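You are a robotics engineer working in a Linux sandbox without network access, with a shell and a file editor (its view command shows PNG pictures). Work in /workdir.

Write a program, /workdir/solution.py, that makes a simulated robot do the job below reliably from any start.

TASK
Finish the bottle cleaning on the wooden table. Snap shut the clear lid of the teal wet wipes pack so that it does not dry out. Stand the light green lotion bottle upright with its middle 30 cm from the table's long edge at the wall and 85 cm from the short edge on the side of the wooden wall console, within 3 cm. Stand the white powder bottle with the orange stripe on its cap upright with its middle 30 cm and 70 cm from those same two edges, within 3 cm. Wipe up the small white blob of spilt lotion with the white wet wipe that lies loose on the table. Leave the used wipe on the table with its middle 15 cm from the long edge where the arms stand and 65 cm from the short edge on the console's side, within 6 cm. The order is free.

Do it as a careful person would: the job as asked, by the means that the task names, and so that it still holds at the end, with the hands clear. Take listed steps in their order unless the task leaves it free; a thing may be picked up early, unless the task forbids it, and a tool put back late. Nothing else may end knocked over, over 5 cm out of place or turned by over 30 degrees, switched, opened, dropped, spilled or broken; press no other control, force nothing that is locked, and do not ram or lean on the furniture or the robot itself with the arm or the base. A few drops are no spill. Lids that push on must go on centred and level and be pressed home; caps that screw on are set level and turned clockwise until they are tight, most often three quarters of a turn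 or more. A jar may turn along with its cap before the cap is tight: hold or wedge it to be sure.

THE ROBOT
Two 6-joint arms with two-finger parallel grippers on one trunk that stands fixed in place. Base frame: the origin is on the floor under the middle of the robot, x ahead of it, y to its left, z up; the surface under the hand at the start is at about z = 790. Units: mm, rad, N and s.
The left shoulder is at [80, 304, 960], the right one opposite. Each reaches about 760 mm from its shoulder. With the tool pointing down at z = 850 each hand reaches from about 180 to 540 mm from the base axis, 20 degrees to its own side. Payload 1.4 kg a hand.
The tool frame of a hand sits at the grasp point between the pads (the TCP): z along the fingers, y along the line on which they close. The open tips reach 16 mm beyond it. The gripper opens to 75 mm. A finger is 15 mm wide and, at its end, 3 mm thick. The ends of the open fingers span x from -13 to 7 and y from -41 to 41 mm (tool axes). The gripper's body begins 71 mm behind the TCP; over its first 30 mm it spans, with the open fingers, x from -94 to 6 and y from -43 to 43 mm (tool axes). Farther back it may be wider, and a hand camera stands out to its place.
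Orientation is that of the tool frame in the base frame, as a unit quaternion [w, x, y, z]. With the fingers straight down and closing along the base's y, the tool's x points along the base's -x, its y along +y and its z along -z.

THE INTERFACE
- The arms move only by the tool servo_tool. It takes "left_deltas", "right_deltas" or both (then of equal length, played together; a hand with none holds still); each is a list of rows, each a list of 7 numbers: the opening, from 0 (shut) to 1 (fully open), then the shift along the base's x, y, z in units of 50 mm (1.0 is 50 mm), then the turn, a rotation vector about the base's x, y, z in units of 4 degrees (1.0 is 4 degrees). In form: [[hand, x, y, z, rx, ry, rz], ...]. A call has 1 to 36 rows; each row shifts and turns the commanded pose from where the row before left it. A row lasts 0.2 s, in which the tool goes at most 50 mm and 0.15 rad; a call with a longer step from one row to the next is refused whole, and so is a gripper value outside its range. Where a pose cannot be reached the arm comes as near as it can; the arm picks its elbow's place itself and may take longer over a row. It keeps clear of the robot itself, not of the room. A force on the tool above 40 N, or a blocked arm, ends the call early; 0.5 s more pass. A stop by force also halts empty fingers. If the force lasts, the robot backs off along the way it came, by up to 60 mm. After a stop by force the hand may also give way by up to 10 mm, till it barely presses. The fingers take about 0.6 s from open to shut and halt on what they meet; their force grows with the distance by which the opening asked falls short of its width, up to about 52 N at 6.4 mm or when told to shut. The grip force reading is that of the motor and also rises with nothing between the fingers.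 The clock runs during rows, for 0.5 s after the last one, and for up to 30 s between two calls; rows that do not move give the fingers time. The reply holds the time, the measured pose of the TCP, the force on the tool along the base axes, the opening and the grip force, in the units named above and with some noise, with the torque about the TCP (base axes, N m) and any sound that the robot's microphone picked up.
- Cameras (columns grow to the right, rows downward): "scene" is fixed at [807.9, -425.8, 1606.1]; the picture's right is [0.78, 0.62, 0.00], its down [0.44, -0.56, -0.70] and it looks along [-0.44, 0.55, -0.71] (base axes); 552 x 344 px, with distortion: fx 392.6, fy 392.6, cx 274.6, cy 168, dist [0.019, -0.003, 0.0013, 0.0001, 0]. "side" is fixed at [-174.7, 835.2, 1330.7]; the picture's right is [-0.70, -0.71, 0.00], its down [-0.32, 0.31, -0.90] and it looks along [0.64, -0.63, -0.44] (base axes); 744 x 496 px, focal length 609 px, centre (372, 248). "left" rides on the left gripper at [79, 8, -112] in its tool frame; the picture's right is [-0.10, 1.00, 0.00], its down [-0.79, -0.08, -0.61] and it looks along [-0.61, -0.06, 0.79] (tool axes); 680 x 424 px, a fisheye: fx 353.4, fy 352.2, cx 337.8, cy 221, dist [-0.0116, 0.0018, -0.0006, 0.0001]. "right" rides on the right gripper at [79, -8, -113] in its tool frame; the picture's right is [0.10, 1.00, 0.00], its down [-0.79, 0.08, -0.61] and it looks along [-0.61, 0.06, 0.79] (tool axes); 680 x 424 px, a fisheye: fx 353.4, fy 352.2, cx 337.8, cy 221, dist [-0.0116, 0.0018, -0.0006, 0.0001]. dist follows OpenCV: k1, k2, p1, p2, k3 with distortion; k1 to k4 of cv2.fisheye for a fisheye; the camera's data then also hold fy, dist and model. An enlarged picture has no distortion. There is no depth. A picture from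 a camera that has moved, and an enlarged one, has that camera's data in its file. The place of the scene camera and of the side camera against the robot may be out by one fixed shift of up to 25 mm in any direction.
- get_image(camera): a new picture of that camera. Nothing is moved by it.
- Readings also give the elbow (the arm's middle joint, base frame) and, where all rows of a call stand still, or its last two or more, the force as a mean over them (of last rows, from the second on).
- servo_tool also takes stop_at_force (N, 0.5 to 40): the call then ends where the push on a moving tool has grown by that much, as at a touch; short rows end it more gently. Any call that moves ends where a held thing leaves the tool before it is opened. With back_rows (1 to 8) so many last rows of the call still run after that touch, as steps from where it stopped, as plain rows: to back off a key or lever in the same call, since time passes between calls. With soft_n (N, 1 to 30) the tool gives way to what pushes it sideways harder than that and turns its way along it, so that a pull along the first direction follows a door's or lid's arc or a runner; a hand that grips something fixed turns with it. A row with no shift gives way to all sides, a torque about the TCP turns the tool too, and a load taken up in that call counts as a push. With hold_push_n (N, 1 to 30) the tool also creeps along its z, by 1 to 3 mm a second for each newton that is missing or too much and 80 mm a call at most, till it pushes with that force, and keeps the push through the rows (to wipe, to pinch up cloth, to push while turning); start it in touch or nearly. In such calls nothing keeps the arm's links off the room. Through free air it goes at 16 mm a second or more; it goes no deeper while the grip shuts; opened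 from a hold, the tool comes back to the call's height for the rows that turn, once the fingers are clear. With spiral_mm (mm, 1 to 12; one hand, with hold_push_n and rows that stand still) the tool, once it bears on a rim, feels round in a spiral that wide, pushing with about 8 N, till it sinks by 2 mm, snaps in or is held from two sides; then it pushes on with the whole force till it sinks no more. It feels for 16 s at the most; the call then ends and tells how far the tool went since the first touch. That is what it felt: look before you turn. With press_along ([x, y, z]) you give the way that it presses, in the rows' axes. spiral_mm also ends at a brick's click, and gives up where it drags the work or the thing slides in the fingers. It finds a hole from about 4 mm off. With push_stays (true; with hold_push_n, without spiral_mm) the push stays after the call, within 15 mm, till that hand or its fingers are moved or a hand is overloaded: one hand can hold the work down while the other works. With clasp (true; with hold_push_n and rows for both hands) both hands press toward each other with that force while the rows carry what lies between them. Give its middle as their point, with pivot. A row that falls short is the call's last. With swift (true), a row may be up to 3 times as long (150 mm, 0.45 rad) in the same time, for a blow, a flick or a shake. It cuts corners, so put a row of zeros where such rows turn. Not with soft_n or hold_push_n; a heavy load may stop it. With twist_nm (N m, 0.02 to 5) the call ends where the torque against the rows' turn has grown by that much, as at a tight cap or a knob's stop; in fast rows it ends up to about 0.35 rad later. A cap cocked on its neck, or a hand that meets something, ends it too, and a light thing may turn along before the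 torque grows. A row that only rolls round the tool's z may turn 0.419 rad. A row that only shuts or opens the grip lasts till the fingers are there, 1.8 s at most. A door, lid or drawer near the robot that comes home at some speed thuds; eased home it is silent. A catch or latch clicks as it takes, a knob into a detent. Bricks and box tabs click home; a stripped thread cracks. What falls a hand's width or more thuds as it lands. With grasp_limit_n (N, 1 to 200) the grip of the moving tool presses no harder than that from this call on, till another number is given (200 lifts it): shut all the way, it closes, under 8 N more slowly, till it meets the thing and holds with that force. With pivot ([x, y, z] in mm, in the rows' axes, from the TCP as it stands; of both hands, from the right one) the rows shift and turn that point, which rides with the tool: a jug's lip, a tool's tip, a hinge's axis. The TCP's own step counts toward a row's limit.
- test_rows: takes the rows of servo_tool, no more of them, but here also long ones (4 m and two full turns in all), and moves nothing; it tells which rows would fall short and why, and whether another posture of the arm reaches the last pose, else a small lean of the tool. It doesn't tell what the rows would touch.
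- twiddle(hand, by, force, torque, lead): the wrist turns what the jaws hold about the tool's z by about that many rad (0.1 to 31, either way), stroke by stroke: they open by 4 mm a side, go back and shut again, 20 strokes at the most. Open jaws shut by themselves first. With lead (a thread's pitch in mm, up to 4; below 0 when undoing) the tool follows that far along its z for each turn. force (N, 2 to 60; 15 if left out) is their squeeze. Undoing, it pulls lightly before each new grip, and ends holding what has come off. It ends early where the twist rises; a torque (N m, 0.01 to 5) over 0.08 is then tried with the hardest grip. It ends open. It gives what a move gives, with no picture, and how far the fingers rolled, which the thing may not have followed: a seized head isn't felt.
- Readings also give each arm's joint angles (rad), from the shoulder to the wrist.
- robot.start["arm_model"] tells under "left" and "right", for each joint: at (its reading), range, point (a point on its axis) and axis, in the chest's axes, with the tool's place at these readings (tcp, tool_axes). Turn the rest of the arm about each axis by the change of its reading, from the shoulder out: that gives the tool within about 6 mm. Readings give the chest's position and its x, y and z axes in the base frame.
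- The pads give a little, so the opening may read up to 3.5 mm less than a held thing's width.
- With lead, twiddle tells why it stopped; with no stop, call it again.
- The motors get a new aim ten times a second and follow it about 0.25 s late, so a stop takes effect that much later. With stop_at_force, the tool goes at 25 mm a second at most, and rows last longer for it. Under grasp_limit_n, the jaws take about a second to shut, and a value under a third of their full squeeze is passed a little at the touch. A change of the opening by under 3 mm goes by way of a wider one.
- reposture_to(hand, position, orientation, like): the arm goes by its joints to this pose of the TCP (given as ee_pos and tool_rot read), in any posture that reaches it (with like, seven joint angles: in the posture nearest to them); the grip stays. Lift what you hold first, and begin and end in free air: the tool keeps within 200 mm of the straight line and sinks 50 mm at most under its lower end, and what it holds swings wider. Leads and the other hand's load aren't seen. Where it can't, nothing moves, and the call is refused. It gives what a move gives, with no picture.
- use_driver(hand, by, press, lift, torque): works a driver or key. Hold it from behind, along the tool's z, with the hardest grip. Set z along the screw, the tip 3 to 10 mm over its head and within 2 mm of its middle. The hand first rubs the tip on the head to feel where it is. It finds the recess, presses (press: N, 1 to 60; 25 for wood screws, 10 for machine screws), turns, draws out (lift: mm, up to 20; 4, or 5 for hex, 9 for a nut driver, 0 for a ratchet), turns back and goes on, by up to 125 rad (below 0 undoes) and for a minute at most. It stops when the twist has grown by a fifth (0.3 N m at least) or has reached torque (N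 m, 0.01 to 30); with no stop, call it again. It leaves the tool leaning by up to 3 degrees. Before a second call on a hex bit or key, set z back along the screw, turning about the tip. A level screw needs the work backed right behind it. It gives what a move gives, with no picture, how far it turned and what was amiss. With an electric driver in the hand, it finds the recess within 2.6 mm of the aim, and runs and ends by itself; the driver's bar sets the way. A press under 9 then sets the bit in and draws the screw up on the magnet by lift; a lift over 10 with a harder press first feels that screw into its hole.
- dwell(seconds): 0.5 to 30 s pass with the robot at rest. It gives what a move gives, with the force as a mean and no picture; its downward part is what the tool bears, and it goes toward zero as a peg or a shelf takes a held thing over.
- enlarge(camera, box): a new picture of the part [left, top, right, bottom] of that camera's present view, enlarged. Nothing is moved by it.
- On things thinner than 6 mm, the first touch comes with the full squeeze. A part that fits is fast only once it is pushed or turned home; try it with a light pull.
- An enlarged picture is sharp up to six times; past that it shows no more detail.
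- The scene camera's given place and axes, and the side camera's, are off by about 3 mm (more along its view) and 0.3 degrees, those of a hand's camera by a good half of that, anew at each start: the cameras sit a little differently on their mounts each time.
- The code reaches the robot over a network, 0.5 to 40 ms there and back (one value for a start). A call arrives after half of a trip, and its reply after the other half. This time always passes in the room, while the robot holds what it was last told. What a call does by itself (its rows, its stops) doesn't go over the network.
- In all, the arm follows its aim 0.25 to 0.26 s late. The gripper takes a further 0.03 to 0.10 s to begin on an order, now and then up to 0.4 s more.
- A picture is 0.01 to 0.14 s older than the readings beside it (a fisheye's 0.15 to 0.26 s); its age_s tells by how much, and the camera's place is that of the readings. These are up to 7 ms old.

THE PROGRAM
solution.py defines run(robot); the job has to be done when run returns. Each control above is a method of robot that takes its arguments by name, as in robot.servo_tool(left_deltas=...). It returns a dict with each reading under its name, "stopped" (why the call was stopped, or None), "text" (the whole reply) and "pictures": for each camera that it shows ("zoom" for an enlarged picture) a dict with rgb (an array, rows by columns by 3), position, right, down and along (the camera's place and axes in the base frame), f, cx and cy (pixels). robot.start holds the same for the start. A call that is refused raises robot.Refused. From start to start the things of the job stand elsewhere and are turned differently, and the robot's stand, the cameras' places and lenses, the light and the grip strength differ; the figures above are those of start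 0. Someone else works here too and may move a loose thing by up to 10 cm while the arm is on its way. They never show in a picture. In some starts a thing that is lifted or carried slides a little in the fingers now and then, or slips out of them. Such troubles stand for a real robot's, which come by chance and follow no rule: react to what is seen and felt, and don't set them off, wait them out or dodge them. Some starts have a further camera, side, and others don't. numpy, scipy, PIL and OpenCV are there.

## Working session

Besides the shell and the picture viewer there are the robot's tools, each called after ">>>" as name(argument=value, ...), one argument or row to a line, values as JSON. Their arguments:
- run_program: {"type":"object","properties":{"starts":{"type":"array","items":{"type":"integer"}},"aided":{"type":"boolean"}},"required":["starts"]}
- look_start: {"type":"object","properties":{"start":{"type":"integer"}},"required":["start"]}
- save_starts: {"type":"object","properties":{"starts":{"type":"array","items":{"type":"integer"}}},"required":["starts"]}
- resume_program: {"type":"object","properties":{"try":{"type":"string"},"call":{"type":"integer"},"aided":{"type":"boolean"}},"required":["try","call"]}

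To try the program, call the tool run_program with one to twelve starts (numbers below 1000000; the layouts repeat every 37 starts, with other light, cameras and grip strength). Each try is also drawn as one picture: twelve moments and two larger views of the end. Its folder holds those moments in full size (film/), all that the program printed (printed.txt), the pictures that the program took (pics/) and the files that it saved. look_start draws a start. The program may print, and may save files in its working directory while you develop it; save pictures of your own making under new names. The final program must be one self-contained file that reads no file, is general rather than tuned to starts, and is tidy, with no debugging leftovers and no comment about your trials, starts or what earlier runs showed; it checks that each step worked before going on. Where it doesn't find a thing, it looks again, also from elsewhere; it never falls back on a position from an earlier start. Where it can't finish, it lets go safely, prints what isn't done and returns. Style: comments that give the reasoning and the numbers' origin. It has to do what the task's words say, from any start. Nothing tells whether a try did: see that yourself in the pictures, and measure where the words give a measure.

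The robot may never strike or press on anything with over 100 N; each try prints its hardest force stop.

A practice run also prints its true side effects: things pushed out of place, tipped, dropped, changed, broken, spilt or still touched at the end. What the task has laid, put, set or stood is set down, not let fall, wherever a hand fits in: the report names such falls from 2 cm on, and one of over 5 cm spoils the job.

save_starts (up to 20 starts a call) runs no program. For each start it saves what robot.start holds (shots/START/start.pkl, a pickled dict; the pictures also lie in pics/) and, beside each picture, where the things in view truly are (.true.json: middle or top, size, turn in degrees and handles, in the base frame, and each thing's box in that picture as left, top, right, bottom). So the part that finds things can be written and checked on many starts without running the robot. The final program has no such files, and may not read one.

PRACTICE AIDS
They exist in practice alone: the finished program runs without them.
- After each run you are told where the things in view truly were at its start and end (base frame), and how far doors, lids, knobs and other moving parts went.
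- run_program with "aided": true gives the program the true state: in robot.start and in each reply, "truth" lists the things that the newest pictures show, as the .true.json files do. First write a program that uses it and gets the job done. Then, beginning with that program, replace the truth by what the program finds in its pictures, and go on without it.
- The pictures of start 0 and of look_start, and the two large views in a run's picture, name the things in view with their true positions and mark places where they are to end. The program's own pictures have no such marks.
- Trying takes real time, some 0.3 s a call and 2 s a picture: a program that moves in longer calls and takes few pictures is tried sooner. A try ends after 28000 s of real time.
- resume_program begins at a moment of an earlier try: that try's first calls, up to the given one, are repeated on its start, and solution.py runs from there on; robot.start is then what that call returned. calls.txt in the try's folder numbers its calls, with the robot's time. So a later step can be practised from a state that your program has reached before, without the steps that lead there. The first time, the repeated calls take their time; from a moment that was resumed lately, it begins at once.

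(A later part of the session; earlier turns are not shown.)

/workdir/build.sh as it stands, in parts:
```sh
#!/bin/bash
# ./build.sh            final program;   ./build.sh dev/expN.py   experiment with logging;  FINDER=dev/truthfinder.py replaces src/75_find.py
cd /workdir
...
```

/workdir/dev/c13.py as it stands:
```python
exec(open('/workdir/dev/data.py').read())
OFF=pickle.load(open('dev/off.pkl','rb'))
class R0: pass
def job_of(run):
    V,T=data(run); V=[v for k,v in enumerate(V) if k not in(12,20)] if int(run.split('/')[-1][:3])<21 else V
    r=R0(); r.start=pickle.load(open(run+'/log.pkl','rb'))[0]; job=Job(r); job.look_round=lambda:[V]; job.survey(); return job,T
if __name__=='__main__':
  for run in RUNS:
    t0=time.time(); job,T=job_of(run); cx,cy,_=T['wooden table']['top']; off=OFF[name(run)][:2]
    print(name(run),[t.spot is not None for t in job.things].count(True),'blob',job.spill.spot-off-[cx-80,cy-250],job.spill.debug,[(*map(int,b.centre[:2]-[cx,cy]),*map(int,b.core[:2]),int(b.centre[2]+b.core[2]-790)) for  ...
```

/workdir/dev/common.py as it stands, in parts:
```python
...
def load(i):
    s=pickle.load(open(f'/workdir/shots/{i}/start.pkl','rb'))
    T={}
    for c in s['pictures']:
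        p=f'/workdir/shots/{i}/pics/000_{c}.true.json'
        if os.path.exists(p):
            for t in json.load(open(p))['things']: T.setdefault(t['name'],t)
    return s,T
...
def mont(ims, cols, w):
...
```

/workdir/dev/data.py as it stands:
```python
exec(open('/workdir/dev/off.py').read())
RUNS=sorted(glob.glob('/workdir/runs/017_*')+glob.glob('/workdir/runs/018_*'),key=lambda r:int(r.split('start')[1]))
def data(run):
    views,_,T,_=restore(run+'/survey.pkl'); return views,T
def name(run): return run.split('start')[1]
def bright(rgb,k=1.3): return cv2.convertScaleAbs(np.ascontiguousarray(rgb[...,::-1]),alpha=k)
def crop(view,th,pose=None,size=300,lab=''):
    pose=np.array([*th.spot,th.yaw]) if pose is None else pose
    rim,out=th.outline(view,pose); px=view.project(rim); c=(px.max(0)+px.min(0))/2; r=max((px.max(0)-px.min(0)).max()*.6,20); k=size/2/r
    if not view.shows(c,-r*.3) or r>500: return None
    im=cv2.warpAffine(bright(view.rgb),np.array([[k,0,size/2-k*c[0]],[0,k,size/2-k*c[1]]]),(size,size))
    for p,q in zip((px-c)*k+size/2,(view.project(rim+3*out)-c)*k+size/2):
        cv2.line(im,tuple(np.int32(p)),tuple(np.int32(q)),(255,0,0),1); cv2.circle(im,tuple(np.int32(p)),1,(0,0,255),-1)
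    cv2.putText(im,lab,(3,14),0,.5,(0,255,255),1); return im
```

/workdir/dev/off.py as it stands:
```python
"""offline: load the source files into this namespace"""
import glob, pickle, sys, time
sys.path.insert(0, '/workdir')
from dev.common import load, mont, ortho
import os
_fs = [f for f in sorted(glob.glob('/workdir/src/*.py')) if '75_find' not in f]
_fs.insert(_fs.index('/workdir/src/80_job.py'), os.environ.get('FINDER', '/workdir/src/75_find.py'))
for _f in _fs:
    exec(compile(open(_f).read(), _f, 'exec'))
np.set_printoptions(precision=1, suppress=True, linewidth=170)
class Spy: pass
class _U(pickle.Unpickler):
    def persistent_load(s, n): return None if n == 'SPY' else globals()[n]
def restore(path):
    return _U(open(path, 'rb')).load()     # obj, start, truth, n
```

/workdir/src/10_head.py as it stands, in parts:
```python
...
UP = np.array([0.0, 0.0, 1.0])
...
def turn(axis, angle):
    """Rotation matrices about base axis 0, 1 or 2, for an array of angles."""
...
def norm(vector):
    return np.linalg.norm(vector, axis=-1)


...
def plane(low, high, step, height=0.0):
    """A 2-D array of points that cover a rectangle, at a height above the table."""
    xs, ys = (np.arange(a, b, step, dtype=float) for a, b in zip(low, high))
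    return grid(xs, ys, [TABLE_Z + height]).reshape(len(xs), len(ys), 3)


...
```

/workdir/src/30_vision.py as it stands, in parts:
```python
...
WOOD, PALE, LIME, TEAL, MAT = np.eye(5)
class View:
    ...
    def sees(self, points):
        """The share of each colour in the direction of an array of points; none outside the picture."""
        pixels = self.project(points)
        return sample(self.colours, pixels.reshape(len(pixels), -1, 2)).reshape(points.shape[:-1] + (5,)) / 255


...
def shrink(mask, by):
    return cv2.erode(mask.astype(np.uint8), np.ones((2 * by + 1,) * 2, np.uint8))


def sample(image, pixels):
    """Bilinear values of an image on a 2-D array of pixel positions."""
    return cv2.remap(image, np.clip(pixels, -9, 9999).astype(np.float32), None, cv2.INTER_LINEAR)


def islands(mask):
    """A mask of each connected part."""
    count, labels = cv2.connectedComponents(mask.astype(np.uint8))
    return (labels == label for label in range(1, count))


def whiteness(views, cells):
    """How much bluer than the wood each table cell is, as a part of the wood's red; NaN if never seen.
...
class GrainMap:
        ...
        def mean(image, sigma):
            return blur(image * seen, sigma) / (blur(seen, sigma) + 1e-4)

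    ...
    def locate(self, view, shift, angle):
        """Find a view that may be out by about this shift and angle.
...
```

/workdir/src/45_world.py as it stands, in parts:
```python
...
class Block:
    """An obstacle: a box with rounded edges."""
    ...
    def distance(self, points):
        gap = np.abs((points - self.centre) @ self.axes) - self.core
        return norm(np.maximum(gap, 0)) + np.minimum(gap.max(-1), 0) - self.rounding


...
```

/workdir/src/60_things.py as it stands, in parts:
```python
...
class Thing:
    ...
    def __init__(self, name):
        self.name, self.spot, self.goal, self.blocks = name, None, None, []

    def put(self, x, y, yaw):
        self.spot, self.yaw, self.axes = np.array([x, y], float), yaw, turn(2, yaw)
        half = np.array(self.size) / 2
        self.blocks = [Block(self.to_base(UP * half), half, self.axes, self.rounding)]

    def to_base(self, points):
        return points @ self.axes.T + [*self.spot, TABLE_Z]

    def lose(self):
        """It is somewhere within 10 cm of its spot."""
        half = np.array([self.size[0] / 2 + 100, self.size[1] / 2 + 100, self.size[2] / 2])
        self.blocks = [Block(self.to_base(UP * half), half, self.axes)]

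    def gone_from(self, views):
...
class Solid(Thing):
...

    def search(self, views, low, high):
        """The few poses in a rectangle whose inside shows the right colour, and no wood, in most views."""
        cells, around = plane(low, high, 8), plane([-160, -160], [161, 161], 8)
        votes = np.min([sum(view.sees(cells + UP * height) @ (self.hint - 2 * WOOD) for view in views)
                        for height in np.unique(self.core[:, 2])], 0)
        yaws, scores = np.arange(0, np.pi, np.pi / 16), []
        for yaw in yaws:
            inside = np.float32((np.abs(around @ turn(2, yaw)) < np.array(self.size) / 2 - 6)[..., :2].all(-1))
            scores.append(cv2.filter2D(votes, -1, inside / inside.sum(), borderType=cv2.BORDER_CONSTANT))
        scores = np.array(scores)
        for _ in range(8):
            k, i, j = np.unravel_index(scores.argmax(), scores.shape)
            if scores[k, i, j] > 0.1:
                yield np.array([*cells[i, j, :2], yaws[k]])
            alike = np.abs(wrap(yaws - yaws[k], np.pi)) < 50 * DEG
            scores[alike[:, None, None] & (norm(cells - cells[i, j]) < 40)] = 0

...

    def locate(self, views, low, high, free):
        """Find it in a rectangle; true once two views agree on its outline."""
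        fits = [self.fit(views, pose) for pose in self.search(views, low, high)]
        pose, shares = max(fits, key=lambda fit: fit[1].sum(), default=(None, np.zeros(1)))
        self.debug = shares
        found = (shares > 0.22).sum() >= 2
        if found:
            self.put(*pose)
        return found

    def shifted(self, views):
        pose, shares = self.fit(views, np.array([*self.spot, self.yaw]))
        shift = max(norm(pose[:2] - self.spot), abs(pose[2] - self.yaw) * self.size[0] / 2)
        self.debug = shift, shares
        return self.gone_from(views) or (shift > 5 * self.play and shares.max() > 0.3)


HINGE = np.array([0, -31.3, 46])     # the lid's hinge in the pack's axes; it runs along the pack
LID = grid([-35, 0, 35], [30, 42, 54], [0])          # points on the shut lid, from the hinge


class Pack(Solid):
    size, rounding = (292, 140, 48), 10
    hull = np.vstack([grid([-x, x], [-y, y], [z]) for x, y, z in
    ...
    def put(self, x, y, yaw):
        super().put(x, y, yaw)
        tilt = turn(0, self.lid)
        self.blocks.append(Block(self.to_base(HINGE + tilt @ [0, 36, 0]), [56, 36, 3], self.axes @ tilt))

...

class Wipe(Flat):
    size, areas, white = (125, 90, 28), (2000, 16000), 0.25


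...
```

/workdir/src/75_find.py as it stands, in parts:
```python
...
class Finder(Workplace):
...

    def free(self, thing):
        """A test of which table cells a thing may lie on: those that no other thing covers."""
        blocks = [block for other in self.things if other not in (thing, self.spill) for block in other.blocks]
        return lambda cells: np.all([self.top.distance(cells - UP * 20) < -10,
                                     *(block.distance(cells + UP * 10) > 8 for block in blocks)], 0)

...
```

```bash
cd /workdir && python3 - <<'EOF'
import re
p='src/60_things.py'; s=open(p).read()
s=s.replace('''    def search(self, views, low, high):''','''    def search(self, views, low, high, free):''')
s=s.replace('''        scores = np.array(scores)
        for _ in range(8):''','''        scores = np.array(scores) * free(cells)
        for _ in range(8):''')
s=s.replace("self.search(views, low, high)]","self.search(views, low, high, free)]")
open(p,'w').write(s)
p='src/75_find.py'; s=open(p).read()
s=s.replace('''        """A test of which table cells a thing may lie on: those that no other thing covers."""
        blocks = [block for other in self.things if other not in (thing, self.spill) for block in other.blocks]
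        return lambda cells: np.all([self.top.distance(cells - UP * 20) < -10,
''','''        """A test of which cells a thing may lie on: on the table, in reach, and not under another."""
        blocks = [block for other in self.things if other not in (thing, self.spill) and not other.lost
                  for block in other.blocks]
        return lambda cells: np.all([self.top.distance(cells - UP * 20) < -10, self.in_reach(cells),
''')
s=s.replace('''    def free(self, thing):''','''    def in_reach(self, points):
        """The arms reach 760 mm; the rest is for the size of things."""
        return np.min([norm((points - hand.arm.base)[..., :2]) for hand in self.hands], 0) < 870

    def free(self, thing):''')
open(p,'w').write(s)
p='src/60_things.py'; s=open(p).read()
s=s.replace("self.name, self.spot, self.goal, self.blocks = name, None, None, []","self.name, self.spot, self.goal, self.blocks, self.lost = name, None, None, [], True")
s=s.replace("self.spot, self.yaw, self.axes = np.array([x, y], float), yaw, turn(2, yaw)","self.spot, self.yaw, self.axes, self.lost = np.array([x, y], float), yaw, turn(2, yaw), False")
s=s.replace("        self.blocks = [Block(self.to_base(UP * half), half, self.axes)]\n","        self.blocks, self.lost = [Block(self.to_base(UP * half), half, self.axes)], True\n")
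open(p,'w').write(s)
EOF
cat > dev/c15.py <<'EOF'
exec(open('/workdir/dev/c13.py').read().split("if __name__")[0])
ims=[]
for run in RUNS:
    job,T=job_of(run); cx,cy,_=T['wooden table']['top']; off=OFF[name(run)][:2]
    V,T=data(run); V=[v for k,v in enumerate(V) if k not in(12,20)]
    cells=plane(*job.area,2,2); w=whiteness(V,cells); free=job.free(job.spill)(cells)
    white = cv2.morphologyEx(np.uint8((w > .7) & free), cv2.MORPH_OPEN, np.ones((3, 3)))
    out=[]
    for part in islands(white):
        ring=(cv2.dilate(np.uint8(part),np.ones((25,25)))>0)&~(cv2.dilate(np.uint8(part),np.ones((11,11)))>0)
        out.append((*(cells[part].mean(0)[:2]-off-[cx-80,cy-250]).round().astype(int),4*part.sum(),round((w[ring]<.12).mean(),2)))
    print(name(run),[t.spot is not None for t in job.things].count(True),[tuple(map(float,o)) for o in out])
    im=np.uint8(np.clip(np.nan_to_num(w,nan=-.3)+.3,0,1.5)*170); im=cv2.merge([im,im,np.where(free,im,0).astype(np.uint8)])
    ims.append(im)
cv2.imwrite('dev/m0.png',mont(ims[:8],2,750))
EOF
python3 dev/c15.py
```

```text
0 5 [(-1.0, 2.0, 268.0, 1.0)]
1 5 [(-81.0, -389.0, 248.0, 0.52), (-57.0, -391.0, 60.0, 0.47), (-2.0, 0.0, 304.0, 1.0)]
2 5 [(-42.0, -405.0, 3768.0, 0.56), (0.0, 0.0, 296.0, 1.0), (126.0, 590.0, 4296.0, 0.77), (383.0, 603.0, 504.0, 0.43)]
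3 5 [(-11.0, 675.0, 864.0, 0.62), (-1.0, 0.0, 256.0, 1.0), (62.0, 680.0, 4660.0, 0.36)]
5 5 [(12.0, 669.0, 1520.0, 0.61), (-1.0, -1.0, 220.0, 1.0), (26.0, 554.0, 1292.0, 0.84), (57.0, 524.0, 380.0, 0.62), (141.0, 479.0, 1528.0, 1.0), (158.0, 573.0, 296.0, 0.81), (193.0, 442.0, 176.0, 0.75)]
7 5 [(-17.0, -410.0, 3640.0, 0.5), (-16.0, 692.0, 164.0, 0.4), (0.0, 0.0, 336.0, 1.0), (107.0, 488.0, 120.0, 0.61), (153.0, 592.0, 364.0, 0.81), (149.0, 571.0, 120.0, 0.72), (331.0, 364.0, 920.0, 0.67), (386.0, 605.0, 636.0, 0.72)]
9 5 [(-88.0, -387.0, 36.0, 0.47), (-73.0, -389.0, 48.0, 0.41), (-35.0, -397.0, 600.0, 0.49), (-1.0, -1.0, 280.0, 1.0), (6.0, -399.0, 60.0, 0.43)]
11 5 [(-24.0, -401.0, 2248.0, 0.55), (0.0, 0.0, 272.0, 1.0)]
14 5 [(-36.0, -392.0, 36.0, 0.46), (-22.0, -394.0, 60.0, 0.5), (-1.0, 0.0, 328.0, 1.0)]
24 5 [(-36.0, -397.0, 1388.0, 0.53), (0.0, -1.0, 296.0, 1.0)]
53 5 [(-100.0, -387.0, 176.0, 0.54), (-21.0, -416.0, 36.0, 0.82), (16.0, -406.0, 740.0, 0.54), (0.0, 0.0, 284.0, 1.0)]
56 5 [(-34.0, -405.0, 3856.0, 0.56), (-17.0, 603.0, 928.0, 1.0), (-11.0, 685.0, 2456.0, 0.6), (0.0, 0.0, 312.0, 1.0), (377.0, 605.0, 284.0, 0.52)]
59 5 [(-25.0, -401.0, 2832.0, 0.58), (-1.0, 0.0, 248.0, 1.0)]
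64 5 [(-42.0, -408.0, 4652.0, 0.55), (-6.0, 1.0, 116.0, 1.0), (34.0, -422.0, 36.0, 0.63), (36.0, -414.0, 36.0, 0.53)]
68 5 [(4.0, -413.0, 1776.0, 0.63), (-42.0, -394.0, 36.0, 0.39), (-1.0, 1.0, 248.0, 1.0), (372.0, 622.0, 36.0, 0.29)]
72 5 [(-29.0, -400.0, 2140.0, 0.53), (0.0, 0.0, 300.0, 1.0), (48.0, -404.0, 72.0, 0.58), (74.0, 559.0, 328.0, 0.87)]
```

View /workdir/dev/m0.png

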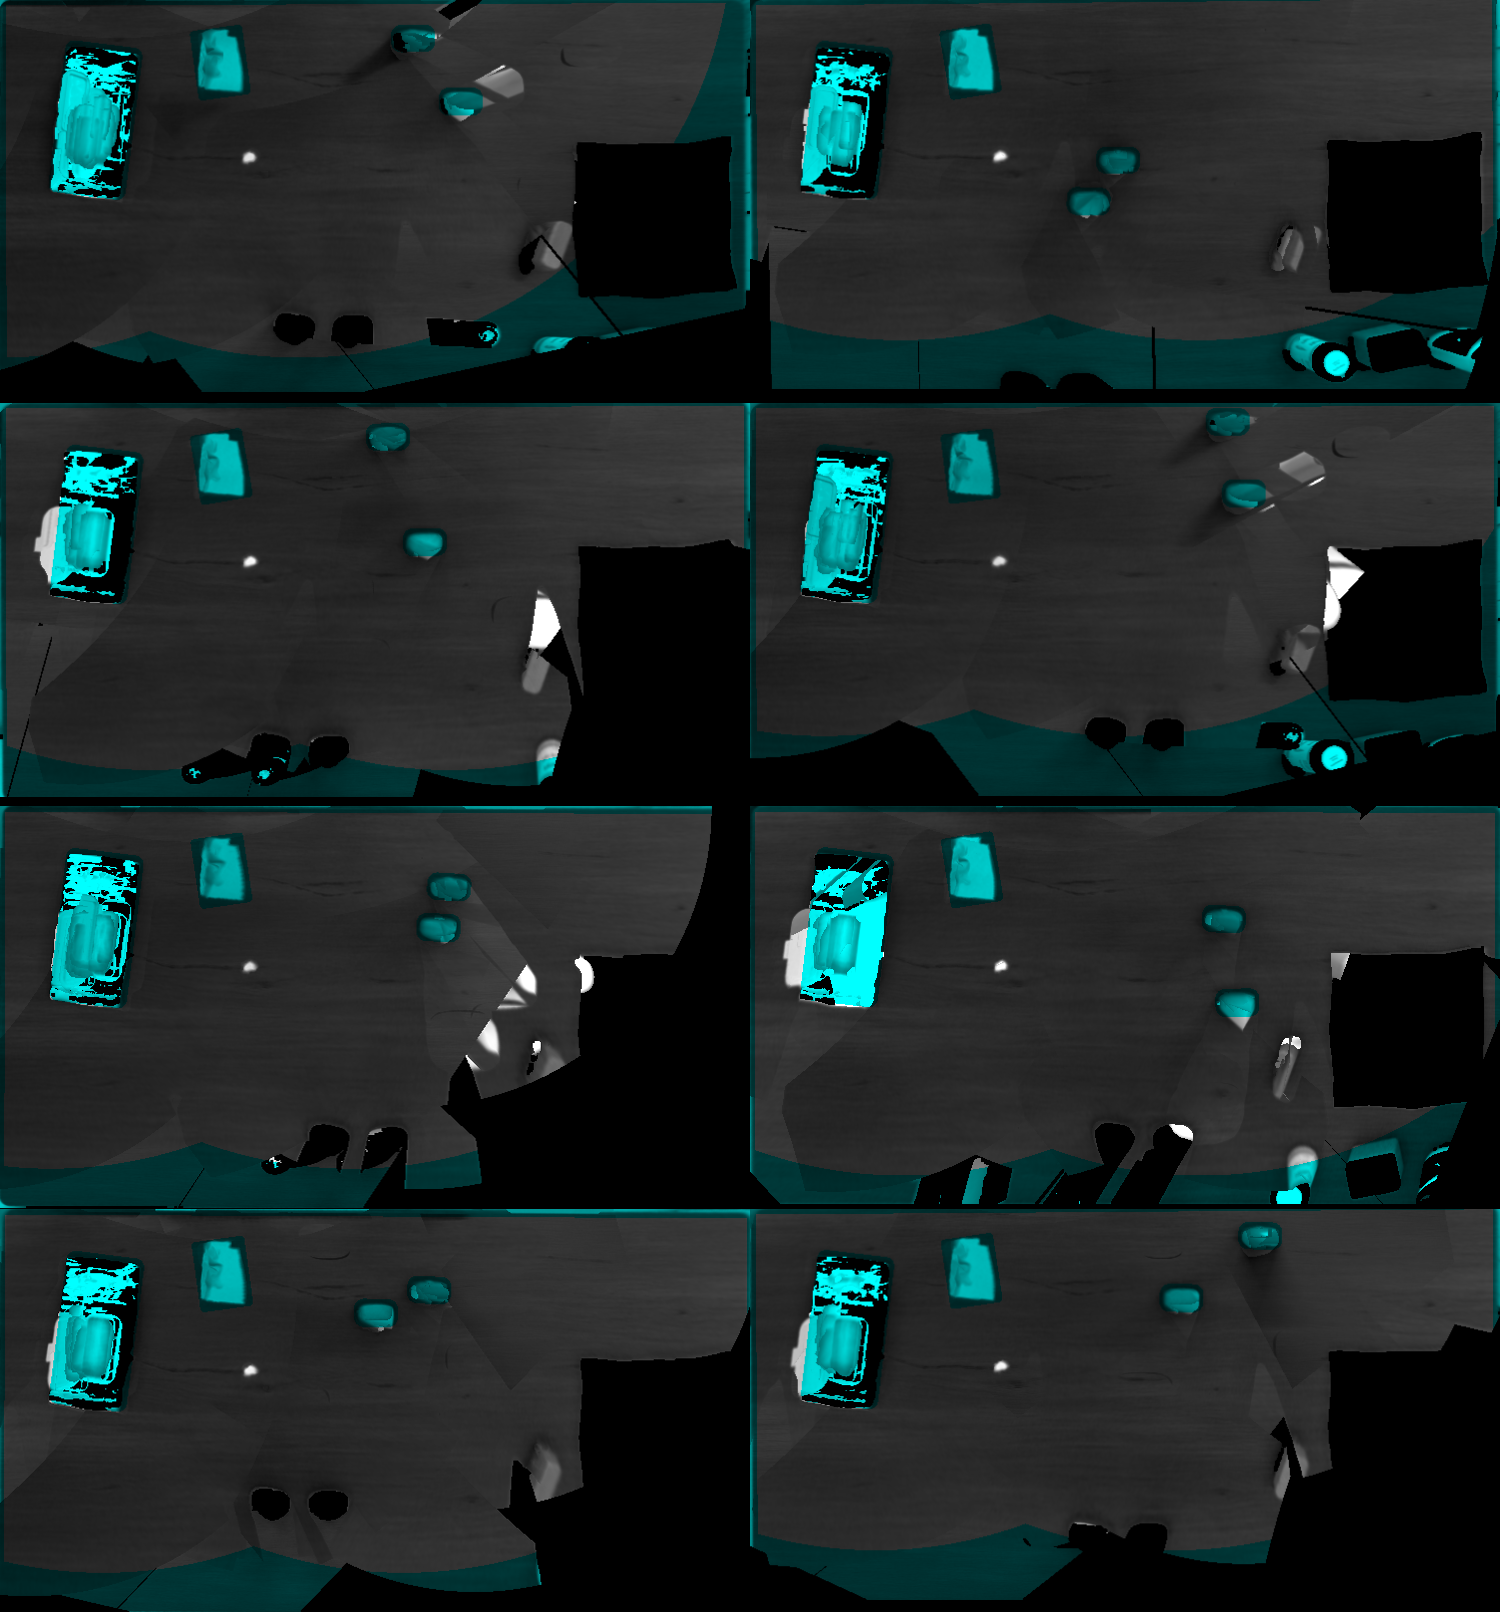

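```bash
cd /workdir && python3 - <<'EOF'
p='src/60_things.py'; s=open(p).read()
a=s.index('    def locate(self, views, low, high, free):\n        """Take the largest'); b=s.index('class Wipe(Flat)')
s=s[:a]+'''    def locate(self, views, low, high, free):
        """Take the white patch of a fitting size that most views show with wood all round it.

        Only a flat thing lies on the same table cells from everywhere.
        """
        cells = plane(low, high, 2, 2)
        white = grow(shrink((whiteness(views, cells) > self.white) & free(cells), 1), 1)
        best, patch = 0.4, None
        for part in islands(white):
            if self.areas[0] < 4 * part.sum() < self.areas[1]:
                inside, ring = cells[part][::3], cells[grow(part, 12) > grow(part, 6)][::5]
                support = sum((view.sees(inside) @ PALE).mean() * (view.sees(ring) @ WOOD).mean() for view in views)
                self.debug = getattr(self, 'debug', []) + [(4 * part.sum(), round(support, 1))]
                if support > best:
                    best, patch = support, inside
        if patch is not None:
            long_side = np.linalg.eigh(np.cov(patch[:, :2].T))[1][:, 1]
            self.put(*patch.mean(0)[:2], np.arctan2(long_side[1], long_side[0]))
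            self.core = (patch - self.to_base(0 * UP)) @ self.axes * 0.9
        return patch is not None


'''+s[b:]
open(p,'w').write(s)
p='src/30_vision.py'; s=open(p).read()
s=s.replace('''def sample(image''','''def grow(mask, by):
    return cv2.dilate(mask.astype(np.uint8), np.ones((2 * by + 1,) * 2, np.uint8))


def sample(image''')
open(p,'w').write(s)
EOF
cat > dev/c15.py <<'EOF'
exec(open('/workdir/dev/c13.py').read().split("if __name__")[0])
for run in RUNS:
    job,T=job_of(run); cx,cy,_=T['wooden table']['top']; off=OFF[name(run)][:2]
    f=lambda d:[(int(a),float(b)) for a,b in sorted(d,key=lambda x:-x[1])[:3]]
    print(name(run),[t.spot is not None for t in job.things].count(True),job.spill.spot-off-[cx-80,cy-250],f(job.spill.debug),job.wipe.spot-off-[cx-276,cy-316],f(job.wipe.debug))
    print('     ',[(*map(int,b.centre[:2]-[cx,cy]),*map(int,b.core[:2]),int(b.centre[2]+b.core[2]-790)) for b in job.fixtures[1:] if b.centre[0]-b.core[0]<cx+230])
EOF
python3 dev/c15.py
```

```text
0 5 [-1.2  2.3] [(268, 10.4)] [4.6 9.2] [(9316, 7.2), (3408, 1.2)]
      [(112, 346, 40, 25, 40), (152, 331, 10, 10, 40)]
1 5 [-1.6  0.6] [(304, 11.3), (248, 1.0)] [3.7 7.3] [(9576, 8.6)]
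      []
2 5 [-0.2 -1.3] [(296, 9.8), (504, 3.6)] [4.3 7.8] [(9568, 7.6), (4488, 1.2), (4076, 1.1)]
      [(83, 354, 20, 15, 40)]
3 5 [-0.7 -1.2] [(256, 9.6), (864, 0.5)] [4.2 8.3] [(9056, 6.8), (2908, 1.2), (6424, 0.5)]
      []
5 5 [-1.2 -1.1] [(220, 9.4), (1292, 1.1), (1528, 1.0)] [2.7 8.6] [(9028, 6.6)]
      [(-104, 673, 30, 15, 240)]
7 5 [-0.4  0.4] [(336, 10.2), (636, 4.2), (120, 2.0)] [3.2 9.1] [(9776, 6.9), (5324, 1.2)]
      [(101, 327, 40, 20, 60), (251, -32, 50, 40, 240), (256, 67, 45, 70, 240)]
9 5 [-0.5 -1.1] [(280, 8.8), (600, 0.6)] [3.  9.4] [(9472, 6.0), (2240, 1.1)]
      [(-9, 689, 15, 15, 240), (5, 694, 10, 10, 240), (180, -175, 35, 80, 240), (185, -80, 30, 25, 240)]
11 5 [-0.6  0.3] [(272, 10.9)] [3.9 7.7] [(9532, 8.2), (2628, 0.9)]
      [(-145, 692, 30, 15, 240), (-140, 707, 35, 10, 240)]
14 5 [-0.8  0.3] [(328, 9.5)] [3.4 9.4] [(9552, 6.3), (2672, 1.7)]
      [(90, 335, 10, 15, 40), (195, -209, 55, 40, 240), (195, -94, 55, 45, 240), (115, 335, 25, 15, 40)]
24 5 [-0.5 -0.8] [(296, 9.0), (1388, 0.8)] [3.3 8.6] [(9404, 5.9), (2308, 0.6)]
      [(261, -22, 40, 80, 240)]
53 5 [-0.6 -0.5] [(284, 8.9), (176, 1.1), (740, 0.7)] [ 3.6 10.2] [(9500, 6.0)]
      [(109, 339, 35, 20, 40)]
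56 5 [-0.6  0.5] [(312, 9.3), (284, 3.8), (928, 2.1)] [4.1 7.7] [(9644, 7.6), (4236, 1.0), (2512, 0.8)]
      [(269, -42, 40, 40, 240)]
59 5 [-1.2  0.6] [(248, 10.9)] [3.5 8.4] [(9400, 7.8), (3148, 0.9), (3072, 0.3)]
      []
64 5 [-6.   0.4] [(116, 9.8)] [1.5 9.6] [(9720, 8.0), (2236, 2.8), (5152, 0.9)]
      []
68 5 [-1.1  1.1] [(248, 9.7), (1776, 0.9)] [4.3 6.7] [(9484, 7.3), (2204, 0.9)]
      []
72 5 [-0.3  0.2] [(300, 9.4), (328, 0.6), (72, 0.5)] [4.4 8.1] [(9668, 7.8), (2948, 1.3), (2392, 0.8)]
      [(-153, 696, 15, 10, 240), (-108, 706, 59, 10, 240), (81, 346, 20, 20, 40), (-33, 706, 25, 10, 240), (126, 336, 34, 30, 40)]
```

```bash
cd /workdir; ls runs; ls runs/015*/ runs/015*/pics | head -60; cat dev/dry.py dev/exp6.py dev/exp5.py; python3 - <<'EOF'
import pickle
s=pickle.load(open('/workdir/shots/0/start.pkl','rb')); print(s['arm_model']['left']['range'])
EOF
```

```text
002_start1
004_start2
005_start0
005_start111
005_start37
005_start74
006_start0
006_start148
006_start37
007_start1
007_start33
008_start1
009_start1
010_start1
011_start1
012_start1
013_start1
014_start1
015_start1
016_start1
017_start0
017_start1
017_start2
017_start24
018_start11
018_start14
018_start3
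018_start5
018_start53
018_start56
018_start59
018_start64
018_start68
018_start7
018_start72
018_start9
019_start1
020_start1
runs/015_start1/:
calls.txt
dev.txt
film
film.png
log.pkl
pics
printed.txt
solution.py

runs/015_start1/pics:
157_right.json
157_right.png
158_zoom.json
158_zoom.png
168_zoom.json
168_zoom.png
180_zoom.json
180_zoom.png
191_zoom.json
191_zoom.png
"""kinematic dry run: dry.py first last [shift]"""
import os; os.environ['FINDER']='/workdir/dev/truthfinder.py'
exec(open('/workdir/dev/off.py').read())
import copy
LOG=[]
def dbg(*a): LOG.append(a)
class Fake:
    def __init__(s,i,shift):
        s.start,T=load(i); s.truth=copy.deepcopy(T); s.shots=[]; s.t=0
        s.arms={n:Arm(s.start,n) for n in ('left','right')}; s.r=dict(s.start); s.held={}
        s.cmd={n:a.nominal(np.array(s.start[n+'_joint angles'])[JOINTS])[:2] for n,a in s.arms.items()}
        rng=np.random.default_rng(i+int(shift*1000))
        if shift:
            n=rng.choice(['lotion bottle','powder bottle','powder bottle','wet wipe','wet wipes pack']); t=s.truth[n]; cx,cy,_=T['wooden table']['top']
            for _ in range(100):
                a=rng.uniform(0,6.3); c=np.array(T[n]['centre'])+[100*np.cos(a),100*np.sin(a),0]
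                if c[0]>cx-400+(150 if 'pack' in n else 50) and all(norm(c[:2]-T[m]['centre'][:2])>(170 if 'pack' in n+m else 90) for m in ('lotion bottle','powder bottle','wet wipe','wet wipes pack') if m!=n): break
            t['centre']=c.tolist(); t['yaw']=t.get('yaw',0)+rng.uniform(-20,20); s.note='%s->%d,%d'%(n[:8],c[0],c[1])
        else: s.note=''
    def servo_tool(s,**k):
        (key,rows),=k.items(); n=key.split('_')[0]; arm=s.arms[n]; s.r=dict(s.r); text=''
        for row in rows:
            p,R=s.cmd[n]; p=p+np.array(row[1:4])*50; R=rot(np.array(row[4:])*4*DEG)@R; s.cmd[n]=p,R; s.t+=.2
            q=arm.inverse(p,R); q=q+arm.sag(q)
            assert arm.slack(q)>-0.07,('reach',n,q/DEG)
            w=row[0]*75; p,R=arm.forward(q)[:2]
            if n in s.held:
                name,rel,dy,ww=s.held[n]; t=s.truth[name]; t['centre']=(p+R@rel).tolist(); t['yaw']=np.arctan2(R[1,1],R[0,1])/DEG+dy
                if w>ww+1: del s.held[n]
                w=max(w,ww)
            else:
                for name,ww in (('lotion bottle',39),('powder bottle',39),('wet wipe',2.7)):
                    t=s.truth[name]
                    if w<ww and norm(np.array(t['centre'])-p)<62: s.held[n]=(name,(t['centre']-p)@R,t.get('yaw',0)-np.arctan2(R[1,1],R[0,1])/DEG,ww); w=ww
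            c=np.array(s.truth['wet wipes pack']['centre'])
            if norm(p[:2]-c[:2])<45 and p[2]<855 and w<1: s.truth['wipes lid']['now']=0; text='heard: click'
        s.r[n+'_joint angles']=np.insert(q,2,0); s.r[n+'_width']=w; s.t+=.5
        s.r.update(text=text,stopped=None,time_s=s.t); return s.r
Rig.snap=Rig.look=Rig.scene=Rig.scene_at=lambda *a,**k:None
Hand.settle=lambda *a,**k:None
Workplace.tiles=lambda s:[]
Rig.calibrate=lambda *a:True; Rig.true_view=lambda *a:None
_carry=Job.carry
def carry(self,bottle,hand,tcp,legs,way_out):
    tool=hand.arm.forward(hand.target)[1]; sk=wrap(np.arctan2(tool[1,1],tool[0,1])-np.pi/2-bottle.yaw,np.pi)
    OUT.append('%s%s p%d s%d n%d'%(hand.name[0].upper(),bottle.name[0],np.round(np.arctan2(-tool[2,2],-tool[2,0])/DEG),np.round(sk/DEG),len(legs))); _carry(self,bottle,hand,tcp,legs,way_out)
Job.carry=carry
_tr=Workplace.travel
def travel(self,hand,goal,opening=None):
    n=len(self.way(hand,goal) or []); VIA.append(n-2); _tr(self,hand,goal,opening)
if __name__=='__main__':
  for i in range(int(sys.argv[1]),int(sys.argv[2])):
    OUT=[]; LOG.clear(); f=Fake(i,float(sys.argv[3]) if len(sys.argv)>3 else 0); job=Job(f); t0=time.time()
    for step in ('survey','shut_lid','stand_bottles','wipe_up'):
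        try: getattr(job,step)()
        except (Trouble,AssertionError) as e: OUT.append('!! %s %s'%(step,e))
    try:
        for h in job.hands: job.travel(h,PARK)
    except Trouble as e: OUT.append('!! park')
    print(i,f.note,' | '.join(OUT),[l[1][0] for l in LOG if l[0]=='pinch'],'sim %d cpu %d'%(f.t,time.time()-t0),flush=True)
def experiment(robot):
    job = Job(robot); job.survey()
    dbg('cal', len(job.rig.sightings), job.rig.scene_error * [1, 1, 1, 57, 57, 57])
    _P(open('survey.pkl', 'wb')).dump((job.views, None, dict(robot.truth), 0))
    _carry = job.carry
    def carry(bottle, hand, tcp, legs, way_out):
        tool = hand.arm.forward(hand.target)[1]; sk = wrap(np.arctan2(tool[1, 1], tool[0, 1]) - np.pi / 2 - bottle.yaw, np.pi)
        dbg('carry', hand.name, bottle.name, 'pitch %d skew %d legs %d' % (np.round(np.arctan2(-tool[2, 2], -tool[2, 0]) / DEG), np.round(sk / DEG), len(legs)), 'call', len(robot.log))
        _go = hand.go
        def go(*a, **k):
            _go(*a, **k); job.glance(bottle, hand); t = robot.truth[bottle.name]; p, R = hand.pose()
            dbg('    in hand', (t['centre'] - p) @ R, 'yaw %.0f tilt %s foot %s' % (wrap(t['yaw'] * DEG - np.arctan2(R[1, 1], R[0, 1]) + np.pi / 2, np.pi) / DEG, t['tilt'], t['foot_top_z'][0]), 'w', hand.width, 'miss', p - hand.arm.forward(hand.target)[0], extra(job.rig.reading)[1:])
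        hand.go = go
        try: _carry(bottle, hand, tcp, legs, way_out)
        finally: del hand.go
    job.carry = carry
    try:
        for step in (job.shut_lid, job.stand_bottles, job.wipe_up):
            try: step()
            except Trouble as e:
                print(step.__name__, e); dbg('!!', step.__name__, e)
                for h in job.hands: job.rig.look(h)
                job.rig.scene(); return
        for h in job.hands: job.travel(h, PARK)
        job.rig.scene_at(np.array([*job.spill.spot, 790]), 120)
    finally:
        _P(open('shots.pkl', 'wb')).dump((robot.shots, None, None, 0))
def experiment(robot):
    rig = restore(robot, '/workdir/runs/009_start1/ckpt_59.pkl')
    hand = rig.hands['left']; T = robot.truth; views = []
    def at(p, heading, pitch): return np.array(p, float), aim(heading * DEG, pitch * DEG)
    hand.go([hand.arm.inverse(*at([430, 150, 1040], -10, 45))])
    for p, h in (([470, 140, 900], 0), ([510, 140, 910], 0), ([450, 60, 900], -10), ([560, 30, 890], -5), ([590, 35, 900], 0), ([450, 30, 900], -10), ([450, 250, 900], -30), ([560, 250, 910], -65), ([580, 240, 910], -80)):
        path = hand.line(*at(p, h, 35))
        if hand.arm.slack(path).min() < 0: dbg('skip', p); continue
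        hand.go(path); hand.settle(); given = rig.snap(hand); views.append(rig.true_view(hand, hand.q, given))
    for n in ('lotion bottle', 'powder bottle'):
        views.append(rig.scene_at(np.array(T[n]['centre']), 110))
    checkpoint(robot, views)
[[-2.58309, 3.01942], [-1.53589, 2.05949], [0.0, 0.0], [0.03491, 3.05433], [-1.53589, 1.53589], [0.03491, 3.10669], [-2.05949, 2.05949]]
```

```bash
cd /workdir && ls runs/014*/pics runs/013*/pics runs/012*/pics| tr '\n' ' '; python3 - <<'EOF'
import cv2,glob
import sys; sys.path.insert(0,'/workdir')
from dev.common import mont
fs=sorted(glob.glob('/workdir/runs/01[1-5]*/pics/*right.png'))
print(fs)
ims=[cv2.convertScaleAbs(cv2.imread(f),alpha=1.3) for f in fs][-6:]
cv2.imwrite('/workdir/dev/m0.png',mont(ims,3,500))
EOF
```

```text
runs/012_start1/pics: 156_right.json 156_right.png 164_right.json 164_right.png 168_zoom.json 168_zoom.png 175_right.json 175_right.png 180_zoom.json 180_zoom.png 187_right.json 187_right.png 192_zoom.json 192_zoom.png 199_right.json 199_right.png 203_zoom.json 203_zoom.png 210_right.json 210_right.png 215_zoom.json 215_zoom.png 221_right.json 221_right.png 226_zoom.json 226_zoom.png 232_zoom.json 232_zoom.png  runs/013_start1/pics: 157_right.json 157_right.png 158_zoom.json 158_zoom.png 166_zoom.json 166_zoom.png 180_zoom.json 180_zoom.png 192_zoom.json 192_zoom.png  runs/014_start1/pics: 157_right.json 157_right.png 158_zoom.json 158_zoom.png 168_zoom.json 168_zoom.png 178_zoom.json 178_zoom.png 187_zoom.json 187_zoom.png 197_zoom.json 197_zoom.png ['/workdir/runs/011_start1/pics/126_right.png', '/workdir/runs/011_start1/pics/133_right.png', '/workdir/runs/011_start1/pics/135_right.png', '/workdir/runs/011_start1/pics/144_right.png', '/workdir/runs/011_start1/pics/150_right.png', '/workdir/runs/011_start1/pics/155_right.png',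 '/workdir/runs/011_start1/pics/161_right.png', '/workdir/runs/011_start1/pics/166_right.png', '/workdir/runs/011_start1/pics/171_right.png', '/workdir/runs/011_start1/pics/178_right.png', '/workdir/runs/011_start1/pics/184_right.png', '/workdir/runs/011_start1/pics/189_right.png', '/workdir/runs/012_start1/pics/156_right.png', '/workdir/runs/012_start1/pics/164_right.png', '/workdir/runs/012_start1/pics/175_right.png', '/workdir/runs/012_start1/pics/187_right.png', '/workdir/runs/012_start1/pics/199_right.png', '/workdir/runs/012_start1/pics/210_right.png', '/workdir/runs/012_start1/pics/221_right.png', '/workdir/runs/013_start1/pics/157_right.png', '/workdir/runs/014_start1/pics/157_right.png', '/workdir/runs/015_start1/pics/157_right.png']
```

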